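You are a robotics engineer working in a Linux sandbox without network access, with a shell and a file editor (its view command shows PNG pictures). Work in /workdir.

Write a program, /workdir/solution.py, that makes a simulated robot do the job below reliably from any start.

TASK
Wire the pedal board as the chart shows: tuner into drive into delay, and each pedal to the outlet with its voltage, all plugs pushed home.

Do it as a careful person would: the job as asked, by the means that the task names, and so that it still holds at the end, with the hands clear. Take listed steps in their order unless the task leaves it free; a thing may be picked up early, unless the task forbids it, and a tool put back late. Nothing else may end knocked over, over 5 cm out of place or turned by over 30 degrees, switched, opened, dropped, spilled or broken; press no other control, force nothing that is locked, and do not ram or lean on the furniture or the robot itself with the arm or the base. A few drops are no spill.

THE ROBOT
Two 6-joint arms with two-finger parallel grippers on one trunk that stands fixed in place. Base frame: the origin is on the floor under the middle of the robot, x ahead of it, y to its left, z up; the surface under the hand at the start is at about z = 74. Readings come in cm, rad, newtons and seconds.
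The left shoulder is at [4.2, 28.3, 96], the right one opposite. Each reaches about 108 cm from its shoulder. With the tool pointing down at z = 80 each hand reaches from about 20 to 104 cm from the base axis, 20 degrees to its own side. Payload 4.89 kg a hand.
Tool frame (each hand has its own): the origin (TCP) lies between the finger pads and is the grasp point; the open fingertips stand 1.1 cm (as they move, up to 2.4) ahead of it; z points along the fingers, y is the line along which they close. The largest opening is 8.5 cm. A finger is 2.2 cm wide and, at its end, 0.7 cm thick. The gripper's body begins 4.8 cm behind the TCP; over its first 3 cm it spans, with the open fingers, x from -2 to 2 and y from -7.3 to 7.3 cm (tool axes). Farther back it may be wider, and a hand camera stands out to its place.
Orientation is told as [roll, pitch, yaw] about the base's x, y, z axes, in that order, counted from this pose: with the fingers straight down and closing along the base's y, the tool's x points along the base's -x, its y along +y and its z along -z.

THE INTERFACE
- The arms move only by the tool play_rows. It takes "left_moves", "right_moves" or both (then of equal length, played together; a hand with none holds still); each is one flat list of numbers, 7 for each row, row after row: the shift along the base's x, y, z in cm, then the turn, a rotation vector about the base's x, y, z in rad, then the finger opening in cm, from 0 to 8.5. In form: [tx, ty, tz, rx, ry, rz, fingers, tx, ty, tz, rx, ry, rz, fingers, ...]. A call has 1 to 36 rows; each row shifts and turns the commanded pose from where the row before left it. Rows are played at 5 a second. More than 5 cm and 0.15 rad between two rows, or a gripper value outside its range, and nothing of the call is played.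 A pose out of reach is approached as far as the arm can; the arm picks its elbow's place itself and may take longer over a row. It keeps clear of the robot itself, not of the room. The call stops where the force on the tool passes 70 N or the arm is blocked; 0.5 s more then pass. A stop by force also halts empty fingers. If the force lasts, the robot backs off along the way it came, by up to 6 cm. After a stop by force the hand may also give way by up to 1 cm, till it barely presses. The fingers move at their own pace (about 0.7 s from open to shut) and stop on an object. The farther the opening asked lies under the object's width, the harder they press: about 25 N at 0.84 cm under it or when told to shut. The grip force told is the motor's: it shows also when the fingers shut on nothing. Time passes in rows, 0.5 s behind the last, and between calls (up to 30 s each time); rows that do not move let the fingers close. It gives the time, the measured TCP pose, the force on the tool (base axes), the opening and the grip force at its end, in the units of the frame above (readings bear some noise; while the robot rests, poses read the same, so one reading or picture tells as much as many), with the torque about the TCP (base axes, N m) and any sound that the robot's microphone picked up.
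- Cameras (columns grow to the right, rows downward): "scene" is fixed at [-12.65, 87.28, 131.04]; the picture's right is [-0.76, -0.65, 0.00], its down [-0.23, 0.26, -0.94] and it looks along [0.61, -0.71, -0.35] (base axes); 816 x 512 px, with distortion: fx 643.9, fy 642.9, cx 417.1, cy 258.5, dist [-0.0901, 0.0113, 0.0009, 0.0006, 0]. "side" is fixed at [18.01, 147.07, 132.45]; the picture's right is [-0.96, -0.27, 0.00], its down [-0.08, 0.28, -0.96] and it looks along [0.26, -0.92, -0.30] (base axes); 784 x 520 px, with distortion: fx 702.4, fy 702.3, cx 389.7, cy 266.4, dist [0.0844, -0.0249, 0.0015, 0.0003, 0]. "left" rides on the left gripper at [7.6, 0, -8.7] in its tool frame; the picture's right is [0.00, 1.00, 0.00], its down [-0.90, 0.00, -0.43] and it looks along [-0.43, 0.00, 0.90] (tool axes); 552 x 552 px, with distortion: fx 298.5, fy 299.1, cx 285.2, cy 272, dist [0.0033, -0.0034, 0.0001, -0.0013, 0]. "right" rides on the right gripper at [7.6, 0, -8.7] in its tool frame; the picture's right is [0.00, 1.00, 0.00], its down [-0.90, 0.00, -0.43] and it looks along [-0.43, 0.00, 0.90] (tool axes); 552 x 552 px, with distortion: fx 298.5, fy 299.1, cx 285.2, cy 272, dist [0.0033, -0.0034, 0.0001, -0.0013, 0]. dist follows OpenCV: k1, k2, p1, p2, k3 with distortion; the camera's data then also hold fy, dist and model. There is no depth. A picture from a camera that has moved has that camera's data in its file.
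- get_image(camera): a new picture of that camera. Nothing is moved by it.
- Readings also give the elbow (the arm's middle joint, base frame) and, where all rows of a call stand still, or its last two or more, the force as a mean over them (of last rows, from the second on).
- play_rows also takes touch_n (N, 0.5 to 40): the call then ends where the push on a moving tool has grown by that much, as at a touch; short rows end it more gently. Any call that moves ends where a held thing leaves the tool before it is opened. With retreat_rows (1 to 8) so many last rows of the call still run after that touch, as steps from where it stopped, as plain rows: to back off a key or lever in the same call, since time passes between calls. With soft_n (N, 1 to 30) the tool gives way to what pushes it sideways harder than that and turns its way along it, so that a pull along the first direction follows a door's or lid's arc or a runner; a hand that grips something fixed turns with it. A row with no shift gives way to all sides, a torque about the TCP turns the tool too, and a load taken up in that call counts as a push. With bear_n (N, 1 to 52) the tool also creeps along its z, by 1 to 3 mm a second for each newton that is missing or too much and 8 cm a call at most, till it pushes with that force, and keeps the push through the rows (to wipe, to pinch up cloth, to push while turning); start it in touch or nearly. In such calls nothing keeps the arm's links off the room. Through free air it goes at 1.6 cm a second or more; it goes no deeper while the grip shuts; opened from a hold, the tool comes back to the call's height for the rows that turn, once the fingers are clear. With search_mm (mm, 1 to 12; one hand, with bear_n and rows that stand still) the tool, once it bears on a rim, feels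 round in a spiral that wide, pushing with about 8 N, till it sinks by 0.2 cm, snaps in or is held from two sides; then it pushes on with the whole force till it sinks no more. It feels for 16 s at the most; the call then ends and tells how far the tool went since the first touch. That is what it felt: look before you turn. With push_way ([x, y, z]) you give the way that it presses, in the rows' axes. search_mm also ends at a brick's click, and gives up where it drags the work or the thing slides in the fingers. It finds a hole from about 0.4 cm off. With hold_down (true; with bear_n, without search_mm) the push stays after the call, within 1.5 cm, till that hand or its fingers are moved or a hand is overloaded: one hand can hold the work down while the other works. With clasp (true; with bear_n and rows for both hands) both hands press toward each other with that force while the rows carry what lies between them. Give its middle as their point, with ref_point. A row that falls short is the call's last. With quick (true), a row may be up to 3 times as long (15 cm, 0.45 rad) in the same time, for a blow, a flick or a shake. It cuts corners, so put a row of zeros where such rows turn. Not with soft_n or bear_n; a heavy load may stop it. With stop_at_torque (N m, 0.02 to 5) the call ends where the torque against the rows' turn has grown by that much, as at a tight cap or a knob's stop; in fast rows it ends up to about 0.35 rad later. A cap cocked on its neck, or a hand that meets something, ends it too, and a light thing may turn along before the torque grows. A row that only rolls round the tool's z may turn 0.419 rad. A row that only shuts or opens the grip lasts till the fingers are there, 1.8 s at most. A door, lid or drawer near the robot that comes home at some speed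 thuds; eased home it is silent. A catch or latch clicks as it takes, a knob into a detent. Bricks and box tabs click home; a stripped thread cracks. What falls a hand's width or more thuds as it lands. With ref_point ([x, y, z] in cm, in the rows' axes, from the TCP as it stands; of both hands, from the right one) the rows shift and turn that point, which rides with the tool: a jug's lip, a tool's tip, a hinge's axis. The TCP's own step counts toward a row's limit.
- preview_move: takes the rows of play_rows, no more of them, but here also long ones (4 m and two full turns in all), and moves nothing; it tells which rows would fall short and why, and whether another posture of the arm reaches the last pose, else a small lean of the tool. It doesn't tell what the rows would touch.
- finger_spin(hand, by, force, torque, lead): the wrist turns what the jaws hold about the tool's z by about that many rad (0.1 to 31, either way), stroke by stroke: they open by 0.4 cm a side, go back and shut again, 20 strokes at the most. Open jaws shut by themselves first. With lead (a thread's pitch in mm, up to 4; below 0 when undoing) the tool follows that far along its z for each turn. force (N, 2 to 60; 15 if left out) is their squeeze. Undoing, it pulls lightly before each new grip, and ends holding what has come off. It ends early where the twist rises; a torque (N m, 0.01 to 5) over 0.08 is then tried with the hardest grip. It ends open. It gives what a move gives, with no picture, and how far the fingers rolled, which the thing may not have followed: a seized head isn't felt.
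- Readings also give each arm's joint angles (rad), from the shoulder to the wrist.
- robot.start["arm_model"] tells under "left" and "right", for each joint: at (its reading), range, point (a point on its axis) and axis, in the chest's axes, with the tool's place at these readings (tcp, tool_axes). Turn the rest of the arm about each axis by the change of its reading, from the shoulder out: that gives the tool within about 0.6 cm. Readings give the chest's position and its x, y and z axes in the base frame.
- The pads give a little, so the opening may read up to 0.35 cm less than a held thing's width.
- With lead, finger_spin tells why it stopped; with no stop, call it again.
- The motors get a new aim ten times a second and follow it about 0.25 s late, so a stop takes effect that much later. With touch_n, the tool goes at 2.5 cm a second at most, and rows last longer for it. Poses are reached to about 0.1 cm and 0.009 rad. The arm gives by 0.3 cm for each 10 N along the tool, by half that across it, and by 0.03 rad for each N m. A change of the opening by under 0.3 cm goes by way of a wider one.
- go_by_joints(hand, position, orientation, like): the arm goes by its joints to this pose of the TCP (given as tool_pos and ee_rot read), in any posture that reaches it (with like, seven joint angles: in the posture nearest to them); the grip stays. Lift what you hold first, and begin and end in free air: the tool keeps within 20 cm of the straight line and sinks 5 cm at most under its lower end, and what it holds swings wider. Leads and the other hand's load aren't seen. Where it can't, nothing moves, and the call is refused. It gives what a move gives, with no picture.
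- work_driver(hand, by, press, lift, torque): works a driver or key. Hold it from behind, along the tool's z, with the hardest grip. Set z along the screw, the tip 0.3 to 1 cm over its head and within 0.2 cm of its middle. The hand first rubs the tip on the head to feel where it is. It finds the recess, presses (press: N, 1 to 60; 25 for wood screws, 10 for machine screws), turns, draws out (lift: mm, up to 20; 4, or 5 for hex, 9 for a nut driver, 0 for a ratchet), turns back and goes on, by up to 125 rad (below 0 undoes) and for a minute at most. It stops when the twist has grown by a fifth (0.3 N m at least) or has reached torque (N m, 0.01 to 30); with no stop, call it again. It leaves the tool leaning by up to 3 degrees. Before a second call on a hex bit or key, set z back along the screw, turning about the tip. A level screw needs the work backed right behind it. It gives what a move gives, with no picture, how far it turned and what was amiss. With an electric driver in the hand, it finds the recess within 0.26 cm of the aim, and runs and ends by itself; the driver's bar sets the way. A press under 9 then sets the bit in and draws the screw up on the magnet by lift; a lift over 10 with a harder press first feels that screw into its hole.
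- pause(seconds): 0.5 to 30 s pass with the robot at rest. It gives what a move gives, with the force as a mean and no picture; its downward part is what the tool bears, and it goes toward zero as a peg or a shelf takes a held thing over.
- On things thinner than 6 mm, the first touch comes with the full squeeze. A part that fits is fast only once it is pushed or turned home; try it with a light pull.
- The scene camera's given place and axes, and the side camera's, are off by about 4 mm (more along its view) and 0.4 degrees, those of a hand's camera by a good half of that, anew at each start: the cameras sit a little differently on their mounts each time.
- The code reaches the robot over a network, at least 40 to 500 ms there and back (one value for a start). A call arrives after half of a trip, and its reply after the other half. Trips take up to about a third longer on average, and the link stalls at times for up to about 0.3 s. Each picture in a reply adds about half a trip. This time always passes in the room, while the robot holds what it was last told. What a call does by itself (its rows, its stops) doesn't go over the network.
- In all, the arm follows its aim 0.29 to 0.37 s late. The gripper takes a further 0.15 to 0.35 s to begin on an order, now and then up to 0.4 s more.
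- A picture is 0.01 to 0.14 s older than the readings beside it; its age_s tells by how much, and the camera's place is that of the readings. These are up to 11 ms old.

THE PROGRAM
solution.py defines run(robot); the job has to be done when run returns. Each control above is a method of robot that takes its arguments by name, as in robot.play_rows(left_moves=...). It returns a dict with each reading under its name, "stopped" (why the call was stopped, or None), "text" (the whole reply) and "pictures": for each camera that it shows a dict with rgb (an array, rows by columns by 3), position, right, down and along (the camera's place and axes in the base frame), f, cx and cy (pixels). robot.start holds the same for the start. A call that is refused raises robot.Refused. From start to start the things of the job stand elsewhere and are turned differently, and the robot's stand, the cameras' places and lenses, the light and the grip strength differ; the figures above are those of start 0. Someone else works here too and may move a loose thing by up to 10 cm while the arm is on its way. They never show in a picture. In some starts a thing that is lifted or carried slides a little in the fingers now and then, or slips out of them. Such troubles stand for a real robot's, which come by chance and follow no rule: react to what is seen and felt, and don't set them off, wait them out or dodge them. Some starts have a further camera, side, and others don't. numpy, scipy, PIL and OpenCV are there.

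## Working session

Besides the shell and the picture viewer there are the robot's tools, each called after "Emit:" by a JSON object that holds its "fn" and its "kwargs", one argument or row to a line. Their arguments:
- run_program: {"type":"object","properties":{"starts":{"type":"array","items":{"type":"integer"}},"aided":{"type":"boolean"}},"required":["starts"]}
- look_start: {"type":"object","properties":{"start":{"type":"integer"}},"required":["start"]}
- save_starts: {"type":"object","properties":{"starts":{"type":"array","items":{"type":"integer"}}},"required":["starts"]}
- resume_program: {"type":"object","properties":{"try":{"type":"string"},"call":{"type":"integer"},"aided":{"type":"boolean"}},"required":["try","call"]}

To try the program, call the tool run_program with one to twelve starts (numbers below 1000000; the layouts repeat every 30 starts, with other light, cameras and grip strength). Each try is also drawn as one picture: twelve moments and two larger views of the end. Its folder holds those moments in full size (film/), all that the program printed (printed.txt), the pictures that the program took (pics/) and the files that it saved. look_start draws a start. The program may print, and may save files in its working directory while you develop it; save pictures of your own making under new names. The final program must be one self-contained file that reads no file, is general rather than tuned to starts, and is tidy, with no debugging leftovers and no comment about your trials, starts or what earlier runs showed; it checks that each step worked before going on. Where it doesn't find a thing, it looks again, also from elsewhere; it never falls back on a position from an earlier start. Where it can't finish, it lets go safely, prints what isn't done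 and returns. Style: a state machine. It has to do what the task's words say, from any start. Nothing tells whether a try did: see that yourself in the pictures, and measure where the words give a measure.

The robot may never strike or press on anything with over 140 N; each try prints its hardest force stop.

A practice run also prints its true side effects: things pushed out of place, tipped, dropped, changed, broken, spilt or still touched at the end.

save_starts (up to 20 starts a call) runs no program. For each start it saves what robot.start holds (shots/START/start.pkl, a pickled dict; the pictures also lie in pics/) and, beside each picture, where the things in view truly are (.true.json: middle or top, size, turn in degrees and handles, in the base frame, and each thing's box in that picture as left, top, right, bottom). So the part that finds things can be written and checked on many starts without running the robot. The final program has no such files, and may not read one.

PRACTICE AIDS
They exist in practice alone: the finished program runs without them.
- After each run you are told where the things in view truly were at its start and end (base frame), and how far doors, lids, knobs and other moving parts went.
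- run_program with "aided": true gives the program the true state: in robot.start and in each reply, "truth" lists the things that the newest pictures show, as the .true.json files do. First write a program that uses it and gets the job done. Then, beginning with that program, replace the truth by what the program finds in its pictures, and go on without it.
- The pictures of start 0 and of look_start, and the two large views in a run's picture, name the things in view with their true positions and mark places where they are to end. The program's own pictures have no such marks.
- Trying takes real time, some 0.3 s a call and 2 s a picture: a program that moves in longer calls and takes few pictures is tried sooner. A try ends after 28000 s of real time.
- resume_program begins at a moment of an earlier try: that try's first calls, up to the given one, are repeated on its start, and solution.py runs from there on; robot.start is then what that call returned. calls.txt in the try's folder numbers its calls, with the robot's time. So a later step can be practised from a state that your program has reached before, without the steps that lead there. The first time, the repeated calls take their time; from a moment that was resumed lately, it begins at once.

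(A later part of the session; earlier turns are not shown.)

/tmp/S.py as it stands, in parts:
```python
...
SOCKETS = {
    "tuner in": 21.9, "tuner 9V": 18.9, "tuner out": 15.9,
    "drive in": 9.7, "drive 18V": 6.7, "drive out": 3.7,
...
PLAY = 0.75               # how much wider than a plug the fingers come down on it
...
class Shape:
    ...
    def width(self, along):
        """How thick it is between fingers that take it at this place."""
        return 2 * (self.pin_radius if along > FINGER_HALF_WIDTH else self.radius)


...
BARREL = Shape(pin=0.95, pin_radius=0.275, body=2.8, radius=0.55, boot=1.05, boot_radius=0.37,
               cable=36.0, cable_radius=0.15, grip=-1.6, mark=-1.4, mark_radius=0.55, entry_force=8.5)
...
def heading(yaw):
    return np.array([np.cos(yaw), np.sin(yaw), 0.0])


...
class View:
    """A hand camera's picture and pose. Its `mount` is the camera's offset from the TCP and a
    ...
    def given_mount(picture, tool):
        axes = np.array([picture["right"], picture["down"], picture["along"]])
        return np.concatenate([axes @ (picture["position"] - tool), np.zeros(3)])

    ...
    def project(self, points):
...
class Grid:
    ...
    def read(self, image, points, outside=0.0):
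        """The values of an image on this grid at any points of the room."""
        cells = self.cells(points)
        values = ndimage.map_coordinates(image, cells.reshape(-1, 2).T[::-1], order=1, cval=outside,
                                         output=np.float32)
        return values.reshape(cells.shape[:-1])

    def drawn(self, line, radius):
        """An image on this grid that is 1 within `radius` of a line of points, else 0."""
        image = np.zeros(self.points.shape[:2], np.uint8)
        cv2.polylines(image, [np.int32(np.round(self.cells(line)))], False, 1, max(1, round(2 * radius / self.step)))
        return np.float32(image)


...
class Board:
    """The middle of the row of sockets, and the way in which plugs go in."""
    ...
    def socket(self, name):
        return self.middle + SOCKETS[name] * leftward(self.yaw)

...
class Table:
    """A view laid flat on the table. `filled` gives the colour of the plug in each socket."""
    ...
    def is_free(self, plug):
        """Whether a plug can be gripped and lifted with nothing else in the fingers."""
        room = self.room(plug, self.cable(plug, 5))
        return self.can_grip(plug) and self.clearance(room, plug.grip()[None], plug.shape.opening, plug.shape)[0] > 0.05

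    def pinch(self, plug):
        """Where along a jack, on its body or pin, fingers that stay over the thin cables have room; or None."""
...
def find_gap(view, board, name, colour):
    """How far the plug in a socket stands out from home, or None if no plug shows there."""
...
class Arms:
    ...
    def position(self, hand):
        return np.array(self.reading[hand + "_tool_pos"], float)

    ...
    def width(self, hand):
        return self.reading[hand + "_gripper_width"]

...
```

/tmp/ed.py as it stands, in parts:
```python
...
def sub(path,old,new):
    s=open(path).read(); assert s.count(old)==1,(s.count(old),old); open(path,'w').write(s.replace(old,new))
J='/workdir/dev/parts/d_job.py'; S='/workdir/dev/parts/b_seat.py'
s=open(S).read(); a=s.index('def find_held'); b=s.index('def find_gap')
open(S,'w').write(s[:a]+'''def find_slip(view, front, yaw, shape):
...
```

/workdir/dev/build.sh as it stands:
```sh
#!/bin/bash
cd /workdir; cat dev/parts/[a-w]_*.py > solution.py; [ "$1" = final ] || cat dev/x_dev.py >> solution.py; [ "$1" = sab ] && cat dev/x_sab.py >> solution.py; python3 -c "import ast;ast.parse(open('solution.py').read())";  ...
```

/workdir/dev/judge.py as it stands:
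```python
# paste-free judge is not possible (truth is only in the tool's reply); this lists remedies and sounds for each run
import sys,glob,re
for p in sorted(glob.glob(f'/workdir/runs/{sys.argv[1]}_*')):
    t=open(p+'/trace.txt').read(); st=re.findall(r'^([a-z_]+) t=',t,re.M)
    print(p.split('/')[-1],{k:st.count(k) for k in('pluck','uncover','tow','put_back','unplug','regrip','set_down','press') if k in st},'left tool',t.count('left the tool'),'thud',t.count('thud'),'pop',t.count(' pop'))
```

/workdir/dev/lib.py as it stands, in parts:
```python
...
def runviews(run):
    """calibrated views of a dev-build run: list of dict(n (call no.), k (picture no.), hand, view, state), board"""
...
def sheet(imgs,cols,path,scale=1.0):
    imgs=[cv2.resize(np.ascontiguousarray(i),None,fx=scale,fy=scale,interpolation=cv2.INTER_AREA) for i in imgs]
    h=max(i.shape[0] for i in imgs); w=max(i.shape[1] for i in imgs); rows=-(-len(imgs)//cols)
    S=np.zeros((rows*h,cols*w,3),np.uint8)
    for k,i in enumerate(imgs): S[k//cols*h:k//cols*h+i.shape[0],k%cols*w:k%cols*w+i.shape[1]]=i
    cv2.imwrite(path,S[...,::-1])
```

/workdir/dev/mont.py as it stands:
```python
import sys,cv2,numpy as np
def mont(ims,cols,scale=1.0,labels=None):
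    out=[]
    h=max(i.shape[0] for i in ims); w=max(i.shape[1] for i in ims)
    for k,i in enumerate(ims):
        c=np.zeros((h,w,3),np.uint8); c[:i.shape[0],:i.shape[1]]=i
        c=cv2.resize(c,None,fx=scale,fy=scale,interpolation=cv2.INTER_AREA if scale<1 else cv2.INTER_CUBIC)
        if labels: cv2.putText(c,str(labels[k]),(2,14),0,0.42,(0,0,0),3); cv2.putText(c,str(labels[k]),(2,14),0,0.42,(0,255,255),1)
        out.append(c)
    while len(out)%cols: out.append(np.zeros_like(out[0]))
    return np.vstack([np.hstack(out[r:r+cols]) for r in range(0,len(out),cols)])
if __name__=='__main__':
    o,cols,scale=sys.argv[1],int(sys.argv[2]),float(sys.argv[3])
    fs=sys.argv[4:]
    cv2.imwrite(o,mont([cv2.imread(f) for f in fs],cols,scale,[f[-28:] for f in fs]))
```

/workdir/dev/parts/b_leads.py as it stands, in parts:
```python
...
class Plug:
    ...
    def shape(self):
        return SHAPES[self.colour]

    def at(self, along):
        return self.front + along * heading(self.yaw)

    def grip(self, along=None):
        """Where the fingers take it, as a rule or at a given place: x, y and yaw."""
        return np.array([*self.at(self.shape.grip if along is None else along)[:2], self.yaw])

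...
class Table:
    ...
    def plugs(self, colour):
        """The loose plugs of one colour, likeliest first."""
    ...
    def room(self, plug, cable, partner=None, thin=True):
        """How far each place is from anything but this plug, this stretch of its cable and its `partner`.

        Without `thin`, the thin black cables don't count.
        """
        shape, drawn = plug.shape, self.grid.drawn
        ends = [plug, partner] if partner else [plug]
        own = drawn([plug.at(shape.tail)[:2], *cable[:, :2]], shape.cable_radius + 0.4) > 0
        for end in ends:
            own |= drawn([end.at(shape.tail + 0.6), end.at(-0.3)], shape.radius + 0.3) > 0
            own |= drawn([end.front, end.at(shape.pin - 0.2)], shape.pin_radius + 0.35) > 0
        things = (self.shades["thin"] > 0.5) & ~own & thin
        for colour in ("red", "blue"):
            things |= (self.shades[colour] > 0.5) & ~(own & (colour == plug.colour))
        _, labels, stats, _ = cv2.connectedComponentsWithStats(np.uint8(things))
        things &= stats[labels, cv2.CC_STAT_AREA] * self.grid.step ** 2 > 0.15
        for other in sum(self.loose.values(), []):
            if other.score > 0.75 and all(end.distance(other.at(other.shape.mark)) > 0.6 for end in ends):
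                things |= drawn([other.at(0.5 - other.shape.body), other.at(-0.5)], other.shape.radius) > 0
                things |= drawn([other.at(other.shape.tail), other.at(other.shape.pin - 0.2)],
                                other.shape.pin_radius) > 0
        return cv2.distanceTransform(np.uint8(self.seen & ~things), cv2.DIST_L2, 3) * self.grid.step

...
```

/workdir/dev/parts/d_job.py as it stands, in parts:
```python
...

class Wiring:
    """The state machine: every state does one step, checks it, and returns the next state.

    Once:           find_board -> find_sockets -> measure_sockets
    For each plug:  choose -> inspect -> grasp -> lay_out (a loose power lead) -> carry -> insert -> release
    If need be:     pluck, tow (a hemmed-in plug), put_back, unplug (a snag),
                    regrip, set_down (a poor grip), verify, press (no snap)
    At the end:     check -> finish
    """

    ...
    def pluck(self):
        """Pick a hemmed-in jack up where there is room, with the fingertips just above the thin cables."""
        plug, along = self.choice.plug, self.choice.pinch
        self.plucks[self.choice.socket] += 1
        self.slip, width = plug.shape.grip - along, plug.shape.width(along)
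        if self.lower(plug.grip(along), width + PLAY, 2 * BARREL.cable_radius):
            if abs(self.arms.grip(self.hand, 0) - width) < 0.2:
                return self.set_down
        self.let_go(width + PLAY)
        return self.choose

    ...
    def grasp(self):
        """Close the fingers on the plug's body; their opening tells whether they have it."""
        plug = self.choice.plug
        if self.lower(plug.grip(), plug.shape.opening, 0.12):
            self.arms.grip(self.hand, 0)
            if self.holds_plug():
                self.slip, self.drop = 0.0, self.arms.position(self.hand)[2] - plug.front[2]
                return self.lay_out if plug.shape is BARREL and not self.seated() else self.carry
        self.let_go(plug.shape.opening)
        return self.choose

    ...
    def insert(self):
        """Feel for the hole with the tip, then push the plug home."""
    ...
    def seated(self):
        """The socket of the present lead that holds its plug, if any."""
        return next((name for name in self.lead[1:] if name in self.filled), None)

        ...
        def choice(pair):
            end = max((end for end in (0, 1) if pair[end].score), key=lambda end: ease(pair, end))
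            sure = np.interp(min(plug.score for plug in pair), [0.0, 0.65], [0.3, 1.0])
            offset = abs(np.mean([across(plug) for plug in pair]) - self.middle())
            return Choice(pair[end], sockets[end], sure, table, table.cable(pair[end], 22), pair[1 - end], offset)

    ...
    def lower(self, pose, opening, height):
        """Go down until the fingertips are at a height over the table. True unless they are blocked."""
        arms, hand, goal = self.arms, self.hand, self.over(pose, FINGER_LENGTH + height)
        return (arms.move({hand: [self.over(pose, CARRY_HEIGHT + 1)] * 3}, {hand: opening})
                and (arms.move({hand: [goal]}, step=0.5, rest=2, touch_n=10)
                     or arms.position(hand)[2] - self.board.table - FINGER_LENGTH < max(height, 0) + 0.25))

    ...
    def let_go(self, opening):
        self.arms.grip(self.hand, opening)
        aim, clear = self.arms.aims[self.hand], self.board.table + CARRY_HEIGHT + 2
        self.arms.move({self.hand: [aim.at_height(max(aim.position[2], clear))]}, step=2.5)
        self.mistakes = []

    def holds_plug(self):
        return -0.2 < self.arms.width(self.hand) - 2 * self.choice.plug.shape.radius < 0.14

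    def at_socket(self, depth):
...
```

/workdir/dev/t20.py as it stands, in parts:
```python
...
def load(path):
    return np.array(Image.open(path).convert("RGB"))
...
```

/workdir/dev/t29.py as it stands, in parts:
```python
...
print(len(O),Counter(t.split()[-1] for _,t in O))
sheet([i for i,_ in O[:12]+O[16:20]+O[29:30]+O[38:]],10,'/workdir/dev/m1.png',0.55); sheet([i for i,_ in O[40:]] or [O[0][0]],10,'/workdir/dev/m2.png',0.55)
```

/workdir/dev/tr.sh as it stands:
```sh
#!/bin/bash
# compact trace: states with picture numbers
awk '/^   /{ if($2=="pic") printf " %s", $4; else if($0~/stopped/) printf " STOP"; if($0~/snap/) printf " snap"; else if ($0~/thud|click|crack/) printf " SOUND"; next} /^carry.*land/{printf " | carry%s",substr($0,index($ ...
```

```bash
cd /workdir && grep -A8 "^lay_out t=3[12]" runs/022_start44/trace.txt | cut -c1-260; cat > /tmp/e42.py <<'EOF'
exec(open('/tmp/ed.py').read().split("s=open(S)")[0])
B='/workdir/dev/parts/b_leads.py'
def cut(path,a,b,new=''):
    s=open(path).read(); i=s.index(a); j=s.index(b,i); open(path,'w').write(s[:i]+new+s[j:])
sub(B,'''        Without `thin`, the thin black cables don't count.
''','''        Without `thin`, the thin black cables count only where they rise to their plugs.
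''')
sub(B,'''                things |= drawn([other.at(other.shape.tail), other.at(other.shape.pin - 0.2)],
                                other.shape.pin_radius) > 0
''','''                things |= drawn([other.at(other.shape.tail - 2.5 * (not thin)), other.at(other.shape.pin - 0.2)],
                                other.shape.pin_radius) > 0
''')
cut(J,'''        if self.lower(plug.grip(along), width + PLAY''','        self.let_go(width + PLAY)','''        if self.lower(plug.grip(along), width + PLAY, 2 * BARREL.cable_radius) and self.shut_on(width):
            return self.set_down
''')
cut(J,'''        if self.lower(plug.grip(), plug.shape.opening, 0.12):''','        self.let_go(plug.shape.opening)\n','''        if self.lower(plug.grip(), plug.shape.opening, 0.12) and self.shut_on(2 * plug.shape.radius):
            self.slip, self.drop = 0.0, self.arms.position(self.hand)[2] - plug.front[2]
            return self.lay_out if plug.shape is BARREL and not self.seated() else self.carry
''')
sub(J,'''    def holds_plug(self):
        return -0.2 < self.arms.width(self.hand) - 2 * self.choice.plug.shape.radius < 0.14
''','''    def shut_on(self, width):
        """Close the fingers, only lightly unless they find this width. True if they hold it."""
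        return all(fits(self.arms.grip(self.hand, opening), width) for opening in (width - 0.3, 0))

    def holds_plug(self):
        return fits(self.arms.width(self.hand), 2 * self.choice.plug.shape.radius)
''')
sub(J,'''class Wiring:
''','''def fits(opening, width):
    """Whether fingers that have stopped at this opening hold a thing of this width, and nothing else."""
    return -0.2 < opening - width < 0.14


class Wiring:
''')
EOF
python3 /tmp/e42.py; grep -n "fits" dev/parts/*.py | grep -v hand_fits | head -20; python3 dev/t29.py; grep -h -A3 "^pluck" runs/022_*/trace.txt | grep -v "^--" | awk '/^pluck/{n=0;next}{n++; if(n==3) print $NF}' | sort | uniq -c
```

```text
lay_out t=329.4 supply 18V black [70.3 -2.9] yaw -0.01 sc 1.04 sure 1.0
   155 r [68.84, -2.92, 88.8] -0.01 F[3.5, 1.1, -3.6] w1.15  stopped in row 8 (right hand): the force on the tool changed by as much as was asked; the commanded pose now lies on the row's line, as far along as the tool got
put_back t=336.2 drive 18V black [70.3 -2.9] yaw -0.01 sc 1.04 sure 1.0
   156 r [68.77, -2.92, 88.84] -0.02 F[5.0, 1.4, -5.2] w1.15  
   157 r [68.58, -2.83, 82.08] -0.02 F[0.3, -0.6, 0.8] w1.15  
   158 r [68.68, -2.77, 76.48] -0.01 F[-0.4, 0.5, 0.5] w1.15  
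   159 r [68.69, -2.78, 76.44] -0.01 F[0.7, 0.3, 0.6] w2.21  
   160 r [68.62, -2.86, 83.93] -0.02 F[0.6, 0.5, -0.2] w2.23  
choose t=346.9 
dev/parts/a_base.py:297:    """The board, moved to where its row of sockets fits the picture at about its scale, or None."""
dev/parts/b_leads.py:146:        """The plug that fits best near a pose: the place of its mark (x, y), and its yaw."""
dev/parts/b_leads.py:213:                fits = arrived * (scores / count - 0.003 * (count * TRACE_STEP - shape.cable) ** 2)
dev/parts/b_leads.py:214:                if fits.max() > links[index][0]:
dev/parts/b_leads.py:215:                    links[index] = (fits.max(), self.strand(steps[:count], np.argmax(fits)))
dev/parts/b_leads.py:219:        """All ways to pair the ends of leads, each with how well it fits; the best first."""
dev/parts/b_leads.py:222:        fits = np.array([[fit for fit, _ in self.links(end, ends)] for end in ends])
dev/parts/b_leads.py:224:        worth = np.maximum(fits, fits.T) - 0.5 + 0.5 * (scores[:, None] + scores - 1.8)
dev/parts/b_leads.py:325:        fits = self.board.distance(laid_out(patch((-1.3, 1.3), (0.0, 4.0), 0.7), poses)).min(axis=1) > 0
dev/parts/b_leads.py:329:            fits &= ~((ahead > shape.tail) & (np.abs(across - SOCKETS[name]) < shape.radius)).any(axis=1)
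dev/parts/b_leads.py:330:        return fits
dev/parts/d_job.py:45:def fits(opening, width):
dev/parts/d_job.py:587:        return all(fits(self.arms.grip(self.hand, opening), width) for opening in (width - 0.3, 0))
dev/parts/d_job.py:590:        return fits(self.arms.width(self.hand), 2 * self.choice.plug.shape.radius)
61 Counter({'-1.9': 17, '-2.5': 10, '1.5': 7, '-0.1': 5, '0.1': 3, '-2.1': 3, '-0.3': 3, 'None': 2, '1.9': 2, '-0.5': 2, '-0.7': 1, '2.3': 1, '1.7': 1, '-1.7': 1, '-1.3': 1, '2.5': 1, '-0.9': 1})
      1 one
      1 w0.59
      1 w0.6
      1 w0.63
      1 w0.64
      1 w1.18
      1 w1.34
      2 w1.35
      2 w1.36
      1 w1.37
      1 w1.38
      5 w1.39
      5 w1.41
      1 w1.42
      1 w2.09
      1 w2.15
```

```bash
cd /workdir && sed -i 's/def fits(opening, width)/def has_width(opening, width)/; s/all(fits(self.arms/all(has_width(self.arms/; s/return fits(self.arms/return has_width(self.arms/' dev/parts/d_job.py && cat runs/022_start30/pics/067_left.json | head -c 900; echo; grep -m3 "^insert" -A2 runs/021_start120/trace.txt | head -4; python3 - <<'EOF'
import sys,json; sys.path.insert(0,'/workdir/dev')
from lib import *
j=json.load(open('/workdir/runs/022_start30/pics/067_left.json')); print(j.keys())
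mid,yaw,m=pickle.load(open('/workdir/runs/021_start120/cal.pkl','rb'))
p={k:(np.array(v) if isinstance(v,list) else v) for k,v in j.items()}; p['rgb']=cv2.imread('/workdir/runs/022_start30/pics/067_left.png')[...,::-1].copy()
tool=np.array([60.59,-4.22,87.03]); v=View(p,tool,View.given_mount(p,tool))
T=Table(v,Board(mid,yaw),{})
for q in T.loose['red']: print(q,T.is_free(q),T.pinch(q))
print(T.loose['black'])
EOF
```

```text
{"position": [52.96, -4.96, 95.67], "right": [-0.0887, 0.9961, -0.0028], "down": [0.8997, 0.0814, 0.4288], "along": [0.4274, 0.0356, -0.9034], "f": 298.5, "cx": 285.2, "cy": 272.0, "fy": 299.1, "dist": [0.0033, -0.0034, 0.0001, -0.0013, 0], "model": "radial", "age_s": 0.053}
insert t=51.6 drive in red [62.8  2.4] yaw 0.30 sc 1.00 sure 1.0 seat 0.08 drop 1.80
   31 l [65.21, 1.84, 79.26] 0.00 F[0.5, 0.3, -0.1] w1.38  
   32 l [67.05, 1.79, 79.14] -0.00 F[-0.94, 1.85, 1.55] w1.38  
--
dict_keys(['position', 'right', 'down', 'along', 'f', 'cx', 'cy', 'fy', 'dist', 'model', 'age_s'])
Plug(colour='red', front=array([60.41276092, -4.45518538, 74.67115655]), yaw=np.float64(0.10500000000000353), score=0.9599214196205139) False None
Plug(colour='red', front=array([64.25987177, -4.55939589, 74.67115655]), yaw=np.float64(0.5740486225480903), score=0.8912023305892944) False 2.5
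[Plug(colour='black', front=array([63.47567256, -3.25352805, 74.53115655]), yaw=np.float64(0.12000000000000366), score=1.0360502004623413), Plug(colour='black', front=array([ 64.53858629, -12.84157891,  74.53115655]), yaw=np.float64(0.09134954084936586), score=1.0134263038635254), Plug(colour='black', front=array([ 70.6710154 , -26.77670272,  74.53115655]), yaw=np.float64(-1.5557963267948949), score=0.767985463142395), Plug(colour='black', front=array([70.60123418, -9.45587949, 74.53115655]), yaw=np.float64(-1.6007963267948948), score=0.651991605758667), Plug(colour='black', front=array([70.61936036,  0.63305874, 74.53115655]), yaw=np.float64(1.5857963267949025), score=0.6468790769577026)]
```

```bash
cd /workdir && dev/build.sh sab
```

```text
1614 solution.py
```

Emit:
{"fn": "run_program", "kwargs": {
  "starts": [30,51,53,26,58,34,38,48]
}}

```text
start 30: the program ran to its end; ended at 1098 s after 402 calls; force stops 0; side effects: none; picture: runs/023_start30/film.png
truly, at the start (base frame, cm): red patch lead middle [49.1, 3.3, 74.3]; jack plug middle [59.0, 11.4, 74.7], turned -73.0 degrees; jack plug middle [61.9, 2.2, 74.7], turned -73.0 degrees; blue patch lead middle [47.7, -23.5, 74.3]; jack plug middle [59.8, -19.3, 74.7], turned -92.0 degrees; jack plug middle [59.3, -28.9, 74.7], turned -92.0 degrees; power lead middle [56.1, 24.9, 74.2]; power plug middle [65.8, 31.8, 74.6], turned -78.0 degrees; power plug middle [67.7, 22.4, 74.6], turned -78.0 degrees; power lead middle [52.3, -9.5, 74.2]; power plug middle [62.6, -3.5, 74.6], turned -84.0 degrees; power plug middle [63.6, -13.1, 74.6], turned -84.0 degrees; power lead middle [50.8, -44.8, 74.2]; power plug middle [56.4, -34.3, 74.6], turned -52.0 degrees; power plug middle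 [62.3, -41.9, 74.6], turned -52.0 degrees
truly, at the end (base frame, cm): red patch lead middle [60.2, 4.1, 75.9]; jack plug middle [70.7, 1.8, 77.4], turned -90.0 degrees; jack plug middle [70.7, 8.0, 77.4], turned -90.0 degrees; blue patch lead middle [60.0, -14.0, 75.8]; jack plug middle [70.7, -23.8, 77.4], turned 90.0 degrees; jack plug middle [70.7, -4.2, 77.4], turned 90.0 degrees; power lead middle [60.5, 0.6, 76.5]; power plug middle [70.1, -11.0, 77.4], turned -90.0 degrees; power plug middle [70.1, 11.0, 77.4], turned 90.0 degrees; power lead middle [59.8, -9.4, 75.6]; power plug middle [70.1, -1.2, 77.4], turned -90.0 degrees; power plug middle [70.1, -17.0, 77.4], turned -90.0 degrees; power lead middle [59.5, -20.1, 75.7]; power plug middle [70.1, -14.0, 77.4], turned -90.0 degrees; power plug middle [70.1, -26.8, 77.4], turned -90.0 degrees
All ten plugs are home.
1097.7 {'put_back': 5, 'tow': 2, 'pluck': 5, 'set_down': 5, 'lay_out': 4, 'verify': 2, 'press': 1}

start 51: the program ran to its end; ended at 1244 s after 455 calls; force stops 0; side effects: none; picture: runs/023_start51/film.png
truly, at the start (base frame, cm): red patch lead middle [59.5, 7.0, 74.3]; jack plug middle [69.2, 15.3, 74.7], turned -71.0 degrees; jack plug middle [72.3, 6.2, 74.7], turned -71.0 degrees; blue patch lead middle [53.2, -13.0, 74.3]; jack plug middle [62.1, -3.8, 74.7], turned -66.0 degrees; jack plug middle [66.2, -13.2, 74.7], turned -70.0 degrees; power lead middle [64.5, 26.4, 74.2]; power plug middle [71.5, 36.0, 74.6], turned -60.0 degrees; power plug middle [76.3, 27.7, 74.6], turned -60.0 degrees; power lead middle [64.0, -7.0, 74.2]; power plug middle [73.3, 0.4, 74.6], turned -75.0 degrees; power plug middle [75.8, -8.9, 74.6], turned -75.0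 degrees; power lead middle [64.3, -32.7, 74.2]; power plug middle [76.1, -31.3, 74.6], turned -107.0 degrees; power plug middle [73.3, -40.5, 74.6], turned -107.0 degrees
truly, at the end (base frame, cm): red patch lead middle [69.0, 9.9, 75.7]; jack plug middle [80.7, 13.0, 77.4], turned -90.0 degrees; jack plug middle [80.7, 6.8, 77.4], turned -90.0 degrees; blue patch lead middle [69.9, -9.3, 75.7]; jack plug middle [80.7, 0.8, 77.4], turned -90.0 degrees; jack plug middle [80.7, -18.8, 77.4], turned -90.0 degrees; power lead middle [70.4, 4.9, 76.2]; power plug middle [80.1, 16.0, 77.4], turned -90.0 degrees; power plug middle [80.1, -6.0, 77.4], turned -90.0 degrees; power lead middle [69.8, -3.7, 75.5]; power plug middle [80.1, 3.8, 77.4], turned -90.0 degrees; power plug middle [80.1, -12.0, 77.4], turned -90.0 degrees; power lead middle [69.6, -16.2, 76.4]; power plug middle [80.1, -21.8, 77.4], turned 90.0 degrees; power plug middle [80.1, -9.0, 77.4], turned -90.0 degrees
All ten plugs are home.
1243.9 {'put_back': 6, 'tow': 6, 'pluck': 6, 'set_down': 7, 'regrip': 1, 'lay_out': 5}

start 53: the program ran to its end; ended at 1047 s after 372 calls; force stops 0; side effects: none; picture: runs/023_start53/film.png
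truly, at the start (base frame, cm): red patch lead middle [55.8, 5.1, 74.4]; jack plug middle [66.6, 11.8, 74.7], turned -80.0 degrees; jack plug middle [68.3, 2.4, 74.7], turned -80.0 degrees; blue patch lead middle [53.5, -16.3, 74.3]; jack plug middle [63.7, -8.5, 74.7], turned -74.0 degrees; jack plug middle [66.2, -17.8, 74.7], turned -74.0 degrees; power lead middle [63.3, 9.5, 74.2]; power plug middle [72.6, 16.9, 74.6], turned -75.0 degrees; power plug middle [75.1, 7.6, 74.6], turned -75.0 degrees; power lead middle [64.8, -12.2, 74.2]; power plug middle [74.5, -6.1, 74.6], turned -78.0 degrees; power plug middle [76.6, -15.4, 74.6], turned -78.0 degrees; power lead middle [62.1, -31.7, 74.2]; power plug middle [71.8, -24.8, 74.6], turned -79.0 degrees; power plug middle [73.7, -34.2, 74.6], turned -79.0 degrees
truly, at the end (base frame, cm): red patch lead middle [70.2, 1.9, 75.9]; jack plug middle [80.7, 8.0, 77.4], turned -90.0 degrees; jack plug middle [80.7, 1.8, 77.4], turned -90.0 degrees; blue patch lead middle [69.9, -14.2, 75.6]; jack plug middle [80.7, -4.2, 77.4], turned -90.0 degrees; jack plug middle [80.7, -23.8, 77.4], turned -90.0 degrees; power lead middle [70.5, 0.1, 75.8]; power plug middle [80.1, 11.0, 77.4], turned -90.0 degrees; power plug middle [80.1, -11.0, 77.4], turned -90.0 degrees; power lead middle [69.6, -20.9, 75.9]; power plug middle [80.1, -26.8, 77.4], turned 90.0 degrees; power plug middle [80.1, -14.0, 77.4], turned 90.0 degrees; power lead middle [69.8, -9.0, 75.5]; power plug middle [80.1, -1.2, 77.4], turned -90.0 degrees; power plug middle [80.1, -17.0, 77.4], turned -90.0 degrees
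All ten plugs are home.
1046.4 {'put_back': 4, 'pluck': 4, 'set_down': 5, 'tow': 3, 'regrip': 1, 'lay_out': 4}

start 26: the program ran to its end; ended at 1193 s after 401 calls; force stops 0; side effects: none; picture: runs/023_start26/film.png
truly, at the start (base frame, cm): red patch lead middle [51.6, 17.7, 74.4]; jack plug middle [63.2, 23.2, 74.7], turned -86.0 degrees; jack plug middle [63.8, 13.6, 74.7], turned -86.0 degrees; blue patch lead middle [46.7, -1.2, 74.1]; jack plug middle [59.1, 1.8, 74.7], turned -98.0 degrees; jack plug middle [57.8, -7.6, 74.7], turned -98.0 degrees; power lead middle [52.2, 22.7, 74.2]; power plug middle [63.0, 27.7, 74.6], turned -90.0 degrees; power plug middle [63.1, 18.1, 74.6], turned -90.0 degrees; power lead middle [57.7, 0.8, 74.3]; power plug middle [67.1, 3.6, 74.6], turned -80.0 degrees; power plug middle [68.8, -5.9, 74.6], turned -80.0 degrees; power lead middle [60.1, -24.9, 74.2]; power plug middle [71.5, -21.6, 74.6], turned -98.0 degrees; power plug middle [70.2, -31.1, 74.6], turned -98.0 degrees
truly, at the end (base frame, cm): red patch lead middle [65.2, 16.6, 76.1]; jack plug middle [75.7, 11.8, 77.4], turned -90.0 degrees; jack plug middle [75.7, 18.0, 77.4], turned -90.0 degrees; blue patch lead middle [64.9, -4.2, 75.7]; jack plug middle [75.7, 5.8, 77.4], turned -90.0 degrees; jack plug middle [75.7, -13.8, 77.4], turned -90.0 degrees; power lead middle [65.4, 9.9, 76.4]; power plug middle [75.0, 21.0, 77.5], turned -88.0 degrees; power plug middle [75.1, -1.0, 77.4], turned -90.0 degrees; power lead middle [66.4, 2.9, 75.8]; power plug middle [75.1, 8.8, 77.4], turned -90.0 degrees; power plug middle [75.1, -7.0, 77.4], turned -90.0 degrees; power lead middle [64.5, -11.0, 76.5]; power plug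 middle [75.1, -16.8, 77.4], turned 90.0 degrees; power plug middle [75.1, -4.0, 77.4], turned -90.0 degrees
All ten plugs are home.
1192.8 {'put_back': 7, 'pluck': 4, 'set_down': 6, 'regrip': 2, 'tow': 1, 'lay_out': 6}

start 58: the program ran to its end; ended at 1188 s after 388 calls; force stops 0; side effects: none; picture: runs/023_start58/film.png
truly, at the start (base frame, cm): red patch lead middle [48.7, 11.4, 74.4]; jack plug middle [61.2, 14.0, 74.7], turned -99.0 degrees; jack plug middle [59.6, 4.7, 74.7], turned -100.0 degrees; blue patch lead middle [48.8, -10.1, 74.3]; jack plug middle [60.6, -5.1, 74.7], turned -89.0 degrees; jack plug middle [60.8, -14.6, 74.7], turned -89.0 degrees; power lead middle [56.0, 20.0, 74.2]; power plug middle [64.0, 28.7, 74.6], turned -67.0 degrees; power plug middle [67.8, 19.9, 74.6], turned -67.0 degrees; power lead middle [60.7, 5.0, 74.2]; power plug middle [72.2, 7.7, 74.6], turned -101.0 degrees; power plug middle [70.5, -1.7, 74.6], turned -101.0 degrees; power lead middle [57.3, -23.2, 74.2]; power plug middle [68.1, -18.4, 74.6], turned -90.0 degrees; power plug middle [68.1, -28.0, 74.6], turned -90.0 degrees
truly, at the end (base frame, cm): red patch lead middle [64.0, 14.6, 75.7]; jack plug middle [75.7, 18.0, 77.4], turned -90.0 degrees; jack plug middle [75.7, 11.8, 77.4], turned -90.0 degrees; blue patch lead middle [64.8, -3.8, 76.0]; jack plug middle [75.7, 5.8, 77.4], turned -90.0 degrees; jack plug middle [75.7, -13.8, 77.4], turned -90.0 degrees; power lead middle [65.5, 9.7, 76.4]; power plug middle [75.1, 21.0, 77.4], turned -90.0 degrees; power plug middle [75.1, -1.0, 77.4], turned -90.0 degrees; power lead middle [65.0, -0.2, 75.8]; power plug middle [75.1, -7.0, 77.4], turned 90.0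 degrees; power plug middle [75.1, 8.8, 77.4], turned -90.0 degrees; power lead middle [64.5, -10.0, 75.7]; power plug middle [75.1, -4.0, 77.4], turned -90.0 degrees; power plug middle [75.1, -16.8, 77.4], turned -90.0 degrees
All ten plugs are home.
1188.1 {'pluck': 4, 'set_down': 5, 'put_back': 6, 'tow': 2, 'regrip': 1, 'lay_out': 6}

start 34: the program ran to its end; ended at 1184 s after 401 calls; force stops 0; side effects: none; picture: runs/023_start34/film.png
truly, at the start (base frame, cm): red patch lead middle [66.5, 4.6, 74.4]; jack plug middle [76.9, 12.0, 74.7], turned -77.0 degrees; jack plug middle [79.2, 2.6, 74.7], turned -77.0 degrees; blue patch lead middle [66.8, -13.8, 74.3]; jack plug middle [78.5, -8.6, 74.7], turned -88.0 degrees; jack plug middle [78.8, -18.2, 74.7], turned -88.0 degrees; power lead middle [56.3, 16.1, 73.7]; power plug middle [61.7, 26.7, 74.6], turned -52.0 degrees; power plug middle [67.7, 19.2, 74.6], turned -52.0 degrees; power lead middle [66.6, 2.5, 74.2]; power plug middle [77.6, 6.8, 74.6], turned -92.0 degrees; power plug middle [77.2, -2.8, 74.6], turned -92.0 degrees; power lead middle [62.7, -32.4, 74.2]; power plug middle [70.6, -23.5, 74.6], turned -66.0 degrees; power plug middle [74.6, -32.2, 74.6], turned -66.0 degrees
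truly, at the end (base frame, cm): red patch lead middle [75.2, 13.3, 76.0]; jack plug middle [85.7, 11.8, 77.4], turned -91.0 degrees; jack plug middle [85.7, 18.0, 77.4], turned -90.0 degrees; blue patch lead middle [74.9, -3.7, 75.7]; jack plug middle [85.7, 5.8, 77.4], turned -90.0 degrees; jack plug middle [85.7, -13.8, 77.4], turned -90.0 degrees; power lead middle [76.5, 8.4, 76.6]; power plug middle [85.1, -1.0, 77.4], turned -90.0 degrees; power plug middle [85.1, 21.0, 77.4], turned -90.0 degrees; power lead middle [74.8, 0.7, 75.5]; power plug middle [85.1, 8.8, 77.4], turned -90.0 degrees; power plug middle [85.1, -7.0, 77.4], turned -90.0 degrees; power lead middle [74.5, -10.3, 75.9]; power plug middle [85.1, -16.8, 77.4], turned 90.0 degrees; power plug middle [85.1, -4.0, 77.4], turned 90.0 degrees
All ten plugs are home.
1184.2 {'put_back': 6, 'pluck': 3, 'set_down': 5, 'regrip': 2, 'lay_out': 5, 'tow': 3}

start 38: the program ran to its end; ended at 931 s after 303 calls; force stops 0; side effects: none; picture: runs/023_start38/film.png
truly, at the start (base frame, cm): red patch lead middle [48.0, 16.8, 74.3]; jack plug middle [59.5, 21.4, 74.7], turned -85.0 degrees; jack plug middle [60.3, 11.9, 74.7], turned -85.0 degrees; blue patch lead middle [45.5, -6.0, 74.3]; jack plug middle [58.0, -8.1, 74.7], turned -122.0 degrees; jack plug middle [53.0, -16.3, 74.7], turned -122.0 degrees; power lead middle [34.8, 23.2, 73.5]; power plug middle [44.9, 29.2, 74.6], turned -83.0 degrees; power plug middle [46.1, 19.9, 74.6], turned -82.0 degrees; power lead middle [49.1, 5.9, 74.2]; power plug middle [60.8, 8.2, 74.6], turned -103.0 degrees; power plug middle [58.6, -1.2, 74.6], turned -103.0 degrees; power lead middle [47.6, -31.8, 74.2]; power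 plug middle [57.4, -25.2, 74.6], turned -80.0 degrees; power plug middle [59.2, -34.6, 74.6], turned -80.0 degrees; wiring chart middle [95.0, 6.8, 87.3], turned -88.0 degrees
truly, at the end (base frame, cm): red patch lead middle [53.9, 15.8, 75.9]; jack plug middle [65.7, 18.0, 77.4], turned -90.0 degrees; jack plug middle [65.7, 11.8, 77.4], turned -91.0 degrees; blue patch lead middle [55.2, -5.1, 76.4]; jack plug middle [65.7, -13.8, 77.4], turned 90.0 degrees; jack plug middle [65.7, 5.8, 77.4], turned -90.0 degrees; power lead middle [55.5, 9.4, 76.5]; power plug middle [65.1, -1.0, 77.4], turned 90.0 degrees; power plug middle [65.1, 21.0, 77.4], turned -90.0 degrees; power lead middle [54.7, 1.1, 75.8]; power plug middle [65.1, -7.0, 77.4], turned 90.0 degrees; power plug middle [65.1, 8.8, 77.4], turned 90.0 degrees; power lead middle [54.6, -11.3, 76.4]; power plug middle [65.1, -16.8, 77.4], turned 90.0 degrees; power plug middle [65.1, -4.0, 77.4], turned -90.0 degrees
All ten plugs are home.
931.4 {'put_back': 5, 'pluck': 2, 'set_down': 2, 'lay_out': 5}

start 48: the program ran to its end; ended at 944 s after 298 calls; force stops 0; side effects: none; picture: runs/023_start48/film.png
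truly, at the start (base frame, cm): red patch lead middle [60.3, 7.8, 74.3]; jack plug middle [69.7, 16.5, 74.7], turned -69.0 degrees; jack plug middle [73.2, 7.6, 74.7], turned -69.0 degrees; blue patch lead middle [61.0, -17.4, 74.3]; jack plug middle [72.3, -11.5, 74.7], turned -84.0 degrees; jack plug middle [73.3, -21.0, 74.7], turned -84.0 degrees; power lead middle [67.8, 33.2, 74.2]; power plug middle [79.1, 37.1, 74.6], turned -95.0 degrees; power plug middle [78.3, 27.6, 74.6], turned -95.0 degrees; power lead middle [64.1, -2.3, 74.2]; power plug middle [74.7, 3.1, 74.6], turned -87.0 degrees; power plug middle [75.3, -6.5, 74.6], turned -87.0 degrees; power lead middle [59.2, -35.2, 74.2]; power plug middle [70.5, -31.8, 74.6], turned -97.0 degrees; power plug middle [69.3, -41.4, 74.6], turned -97.0 degrees
truly, at the end (base frame, cm): red patch lead middle [69.1, 9.4, 75.7]; jack plug middle [80.7, 13.0, 77.4], turned -90.0 degrees; jack plug middle [80.7, 6.8, 77.4], turned -90.0 degrees; blue patch lead middle [69.9, -8.8, 75.7]; jack plug middle [80.7, 0.8, 77.4], turned -90.0 degrees; jack plug middle [80.7, -18.8, 77.4], turned -90.0 degrees; power lead middle [70.4, 4.9, 76.2]; power plug middle [80.1, 16.0, 77.4], turned -90.0 degrees; power plug middle [80.1, -6.0, 77.4], turned -90.0 degrees; power lead middle [69.7, -4.1, 75.9]; power plug middle [80.1, -12.0, 77.4], turned 90.0 degrees; power plug middle [80.1, 3.8, 77.4], turned 90.0 degrees; power lead middle [69.6, -16.2, 76.4]; power plug middle [80.1, -21.8, 77.4], turned 90.0 degrees; power plug middle [80.1, -9.0, 77.4], turned -90.0 degrees
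All ten plugs are home.
943.5 {'put_back': 4, 'tow': 1, 'pluck': 2, 'set_down': 2, 'lay_out': 5}
```

```bash
cd /workdir; python3 dev/judge.py 023; dev/tr.sh 023_start26 | tail -7 | cut -c1-230;  dev/tr.sh 023_start51 | head -22 | cut -c1-230; dev/tr.sh 023_start30 | grep -n "verify" | cut -c1-330; python3 - <<'EOF'
import sys; sys.path.insert(0,'/workdir/dev')
from lib import *
ims=[]
for r,name in (('022_start36','supply 18V'),('023_start26','tuner 9V'),('022_start42','tuner 9V')):
    V,b=runviews(r)
    for v in V:
        if v['state']=='check':
            u=v['view'].project(b.socket(name)-2*heading(0))
            if 150<u[0]<420:
                x,y=int(u[0]),int(u[1]); i=cv2.resize(v['view'].rgb[max(y-130,0):y+50,x-90:x+90],None,fx=3,fy=3,interpolation=cv2.INTER_CUBIC)
                cv2.putText(i,f"{r} {name} gap {find_gap(v['view'],b,name,'black')}"[:42],(4,20),0,0.6,(0,200,0),2); ims.append(i); break
sheet(ims,3,'/workdir/dev/m1.png')
EOF
```

```text
023_start26 {'pluck': 4, 'tow': 1, 'put_back': 7, 'regrip': 2, 'set_down': 6} left tool 0 thud 0 pop 0
023_start30 {'pluck': 5, 'tow': 2, 'put_back': 5, 'set_down': 5, 'press': 1} left tool 0 thud 0 pop 0
023_start34 {'pluck': 3, 'tow': 3, 'put_back': 6, 'regrip': 2, 'set_down': 5} left tool 0 thud 0 pop 0
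023_start38 {'pluck': 2, 'put_back': 5, 'set_down': 2} left tool 0 thud 0 pop 0
023_start48 {'pluck': 2, 'tow': 1, 'put_back': 4, 'set_down': 2} left tool 0 thud 0 pop 0
023_start51 {'pluck': 6, 'tow': 6, 'put_back': 6, 'regrip': 1, 'set_down': 7} left tool 0 thud 0 pop 0
023_start53 {'pluck': 4, 'tow': 3, 'put_back': 4, 'regrip': 1, 'set_down': 5} left tool 0 thud 0 pop 0
023_start58 {'pluck': 4, 'tow': 2, 'put_back': 6, 'regrip': 1, 'set_down': 5} left tool 0 thud 0 pop 0
choose t=757.6  #57 | inspect  supply 12V black [ 72.9 -21.8] yaw -0.14 sc 0.99 sure 1.0 #58 | grasp | lay_out | carry land [ 64.5 -33. ] | ## SAB drop supply 12V [ 66.5 -31.2  -0.3] | put_back
choose t=852.7  #59 | inspect  supply 12V black [ 65.2 -30.5] yaw -0.48 sc 1.02 sure 1.0 #60 | grasp | lay_out | carry land [ 64.5 -33. ] #61 | insert seat -0.01 drop 1.87 snap | release | ## supply 12V: home
choose t=934.9  #62 | inspect  delay 12V black [ 63.6 -33.2] yaw -1.27 sc 1.03 sure 3.8 #63 | grasp | carry #64 | insert seat -0.07 drop 2.01 snap | release | ## delay 12V: home
choose t=973.6  #65 | inspect  tuner 9V black [64.5 27.6] yaw 0.02 sc 1.00 sure 1.0 #66 | grasp | lay_out | carry land [65.5 31. ] | ## SAB drop supply 9V [60.4 16.2 -0. ] | put_back
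choose t=1061.4  #67 | inspect  tuner 9V black [62.8 31.6] yaw 1.10 sc 1.01 sure 1.0 #68 | grasp | lay_out | carry land [64.5 30. ] #69 | insert seat -0.09 drop 1.93 snap | release | ## supply 9V: home
choose t=1142.0  #70 | inspect  tuner 9V black [64.5 29.4] yaw 1.21 sc 0.99 sure 4.4 #71 | grasp | carry #72 | insert seat -0.06 drop 2.00 snap | release | ## tuner 9V: home
choose t=1177.3  | check t=1177.3  #73 #74 #75 #76 | finish t=1190.0  | ## All ten plugs are home.
 | find_board t=0  #1 #2 | find_sockets t=1.4  #3 | measure_sockets t=4.2  #4 #5 #6 #7 #8 #9 #10 #11
choose t=29.6  #12 | inspect  drive in red [73.3 6.5] yaw 0.32 sc 0.89 sure 1.0 #13 | grasp | carry | ## SAB drop drive in [ 72.8 -11.1   0.4] | put_back
choose t=66.5  #14 | inspect  tuner out red [69.4 14.4] yaw 0.88 sc 0.90 sure 1.0 #15 | grasp | carry | ## SAB drop tuner out [70.5  0.8  0.2] | put_back
choose t=100.6  #16 | inspect  tuner out red [72.3 2.1] yaw 0.23 sc 0.91 sure 1.0 #17 | tow #18
choose t=123.8  #19 | inspect  tuner out red [72.1 4.1] yaw 0.24 sc 0.92 sure 1.0 #20 | grasp | carry #21 | insert seat 0.02 drop 1.82 snap | release | ## tuner out: home
choose t=159.8  #22 | inspect  drive in red [ 74.2 -12. ] yaw -0.63 sc 0.79 sure 3.4 #23 | pluck | set_down
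choose t=195.3  #24 | inspect  drive in red [72.8 6.7] yaw -0.01 sc 0.90 sure 4.8 #25 | grasp | carry #26 | regrip | set_down
choose t=226.8  #27 | inspect  drive in red [73.2 6.1] yaw -0.09 sc 0.85 sure 4.6 #28 | grasp | carry #29 | insert seat 0.06 drop 1.73 snap | release | ## drive in: home
choose t=260.9  #30 | inspect  delay in blue [ 67. -12.9] yaw 0.35 sc 0.98 sure 1.0 #31 | pluck | set_down
choose t=291.1  #32 | inspect  delay in blue [ 68.9 -18.9] yaw 0.02 sc 0.93 sure 1.0 #33 | grasp | carry | ## SAB drop delay in [74.4 -9.6 -0.1] | put_back
choose t=323.9  #34 | inspect  delay in blue [ 76.1 -10.1] yaw 0.42 sc 0.82 sure 1.0 #35 | pluck | set_down
choose t=353.2  #36 | inspect  delay in blue [ 73.1 -18.8] yaw 0.05 sc 0.83 sure 1.0 #37 | grasp | carry #38 | insert seat -0.19 drop 1.85 snap | release | ## delay in: home
choose t=385.3  #39 | inspect  drive out blue [63. -2.2] yaw 1.03 sc 0.91 sure 4.9 #40 | pluck | set_down
choose t=418.6  #41 | inspect  drive out blue [68.8 4.1] yaw 0.74 sc 0.86 sure 4.7 #42 | pluck | set_down
choose t=448.9  #43 | inspect  drive out blue [72.6 -3.8] yaw 0.24 sc 0.88 sure 4.8 #44 | grasp | carry | ## SAB drop drive out [72.7  1.5  0.3] | put_back
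choose t=482.5  #45 | inspect  drive out blue [74.1 3. ] yaw 0.51 sc 0.83 sure 4.5 #46 | tow #47
choose t=510.2  #48 | inspect  drive out blue [65.3 -4.8] yaw 1.00 sc 0.98 sure 4.9 #49 | pluck | set_down
choose t=542.8  #50 | inspect  drive out blue [71.2 1.4] yaw 0.57 sc 0.90 sure 4.9 #51 | grasp | carry #52 | insert seat -0.12 drop 1.70 snap | release | ## drive out: home
choose t=575.9  #53 | inspect  drive 18V black [72.8 -3.6] yaw 0.39 sc 1.02 sure 1.0 #54 | grasp | lay_out | carry land [ 60.5 -15.2] | ## SAB drop drive 18V [72.5 -8.8  0.4] | put_back
choose t=668.5  #55 | inspect  drive 18V black [72.5 -9.4] yaw -0.62 sc 1.02 sure 1.0 #56 | grasp | lay_out | carry land [ 60.5 -15.2] #57 | insert seat -0.07 drop 2.02 snap | release | ## drive 18V: home
choose t=758.3  #58 | inspect  supply 18V black [ 61.3 -10.8] yaw -1.09 sc 1.05 sure 3.6 #59 | grasp | carry #60 | insert seat -0.09 drop 1.90 snap | release | ## supply 18V: home
choose t=795.2  #61 | inspect  supply 12V black [ 77.7 -31.7] yaw -0.30 sc 1.02 sure 1.0 #62 | grasp | lay_out | carry land [ 69.5 -38. ] | ## SAB drop supply 12V [ 72.  -41.2  -0.4] | put_back
24:choose t=1046.9  | check t=1046.9  #76 #77 #78 #79 | verify t=1059.3 drive out blue [71.4 -4.2] yaw 0.00 sc 0.00 sure 1.0 #80 | press t=1061.4 drive out blue [71.4 -4.2] yaw 0.00 sc 0.00 sure 1.0 | release | verify t=1082.9 drive out blue [71.4 -4.2] yaw 0.00 sc 0.00 sure 1.0 #81 | ## drive out: home
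```

View /workdir/dev/m1.png

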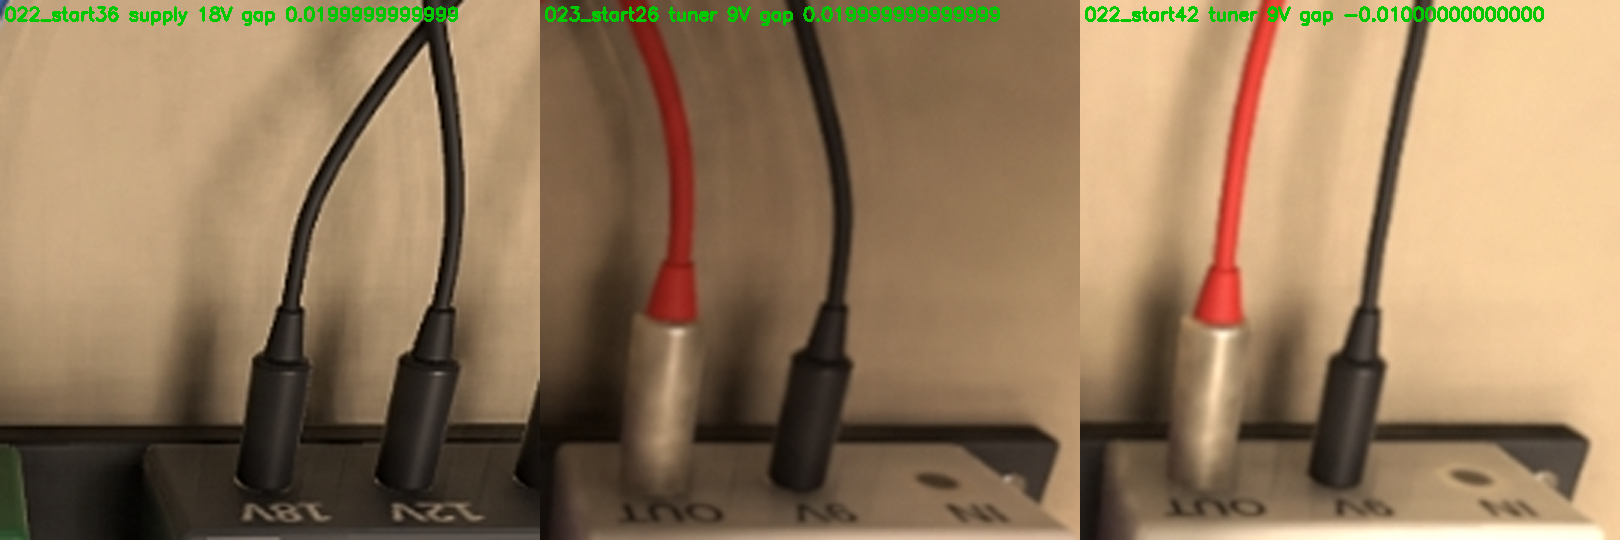

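```bash
cd /workdir && cp -r dev/parts dev/parts_v4 && dev/build.sh; awk 'length>120{print FILENAME": "FNR}' dev/parts/*.py; python3 -m pyflakes solution.py 2>&1 | head
```

```text
1594 solution.py
python3.13: No module named pyflakes
```

Emit:
{"fn": "run_program", "kwargs": {
  "starts": [132,133,134,135,136,137,138,139,140,141,142,143]
}}

```text
start 132: the simulator could not run this start; take another

start 133: the simulator could not run this start; take another

start 134: the simulator could not run this start; take another

start 135: the simulator could not run this start; take another

start 136: the simulator could not run this start; take another

start 137: the simulator could not run this start; take another

start 138: the simulator could not run this start; take another

start 139: the simulator could not run this start; take another

start 140: the simulator could not run this start; take another

start 141: the simulator could not run this start; take another

start 142: the simulator could not run this start; take another

start 143: the simulator could not run this start; take another
```

```bash
cd /workdir; ls runs | tail -4; ls -la runs/024* 2>/dev/null | head; df -h /workdir /tmp; du -sh runs; free -g | head -2; python3 -c "import solution; print('imports', solution.run)"
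```

```text
024_start140
024_start141
024_start142
024_start143
runs/024_start132:
total 112
drwxr-xr-x   4 agent agent  4096 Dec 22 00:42 .
drwxr-xr-x 138 agent agent  4096 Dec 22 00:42 ..
drwxr-xr-x   2 agent agent  4096 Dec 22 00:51 .link
drwxr-xr-x   2 agent agent  4096 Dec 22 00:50 pics
-rw-r--r--   1 agent agent     0 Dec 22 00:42 printed.txt
-rw-r--r--   1 agent agent 83963 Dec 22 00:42 solution.py
-rw-r--r--   1 agent agent  9404 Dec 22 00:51 trace.txt

Filesystem      Size  Used Avail Use% Mounted on
/dev/vda        252G  8.0G   74G  10% /
/dev/vda        252G  8.0G   74G  10% /
6.1G	runs
               total        used        free      shared  buff/cache   available
Mem:               3           0           3           0           0           3
imports <function run at 0x7fa3a2a8b380>
```

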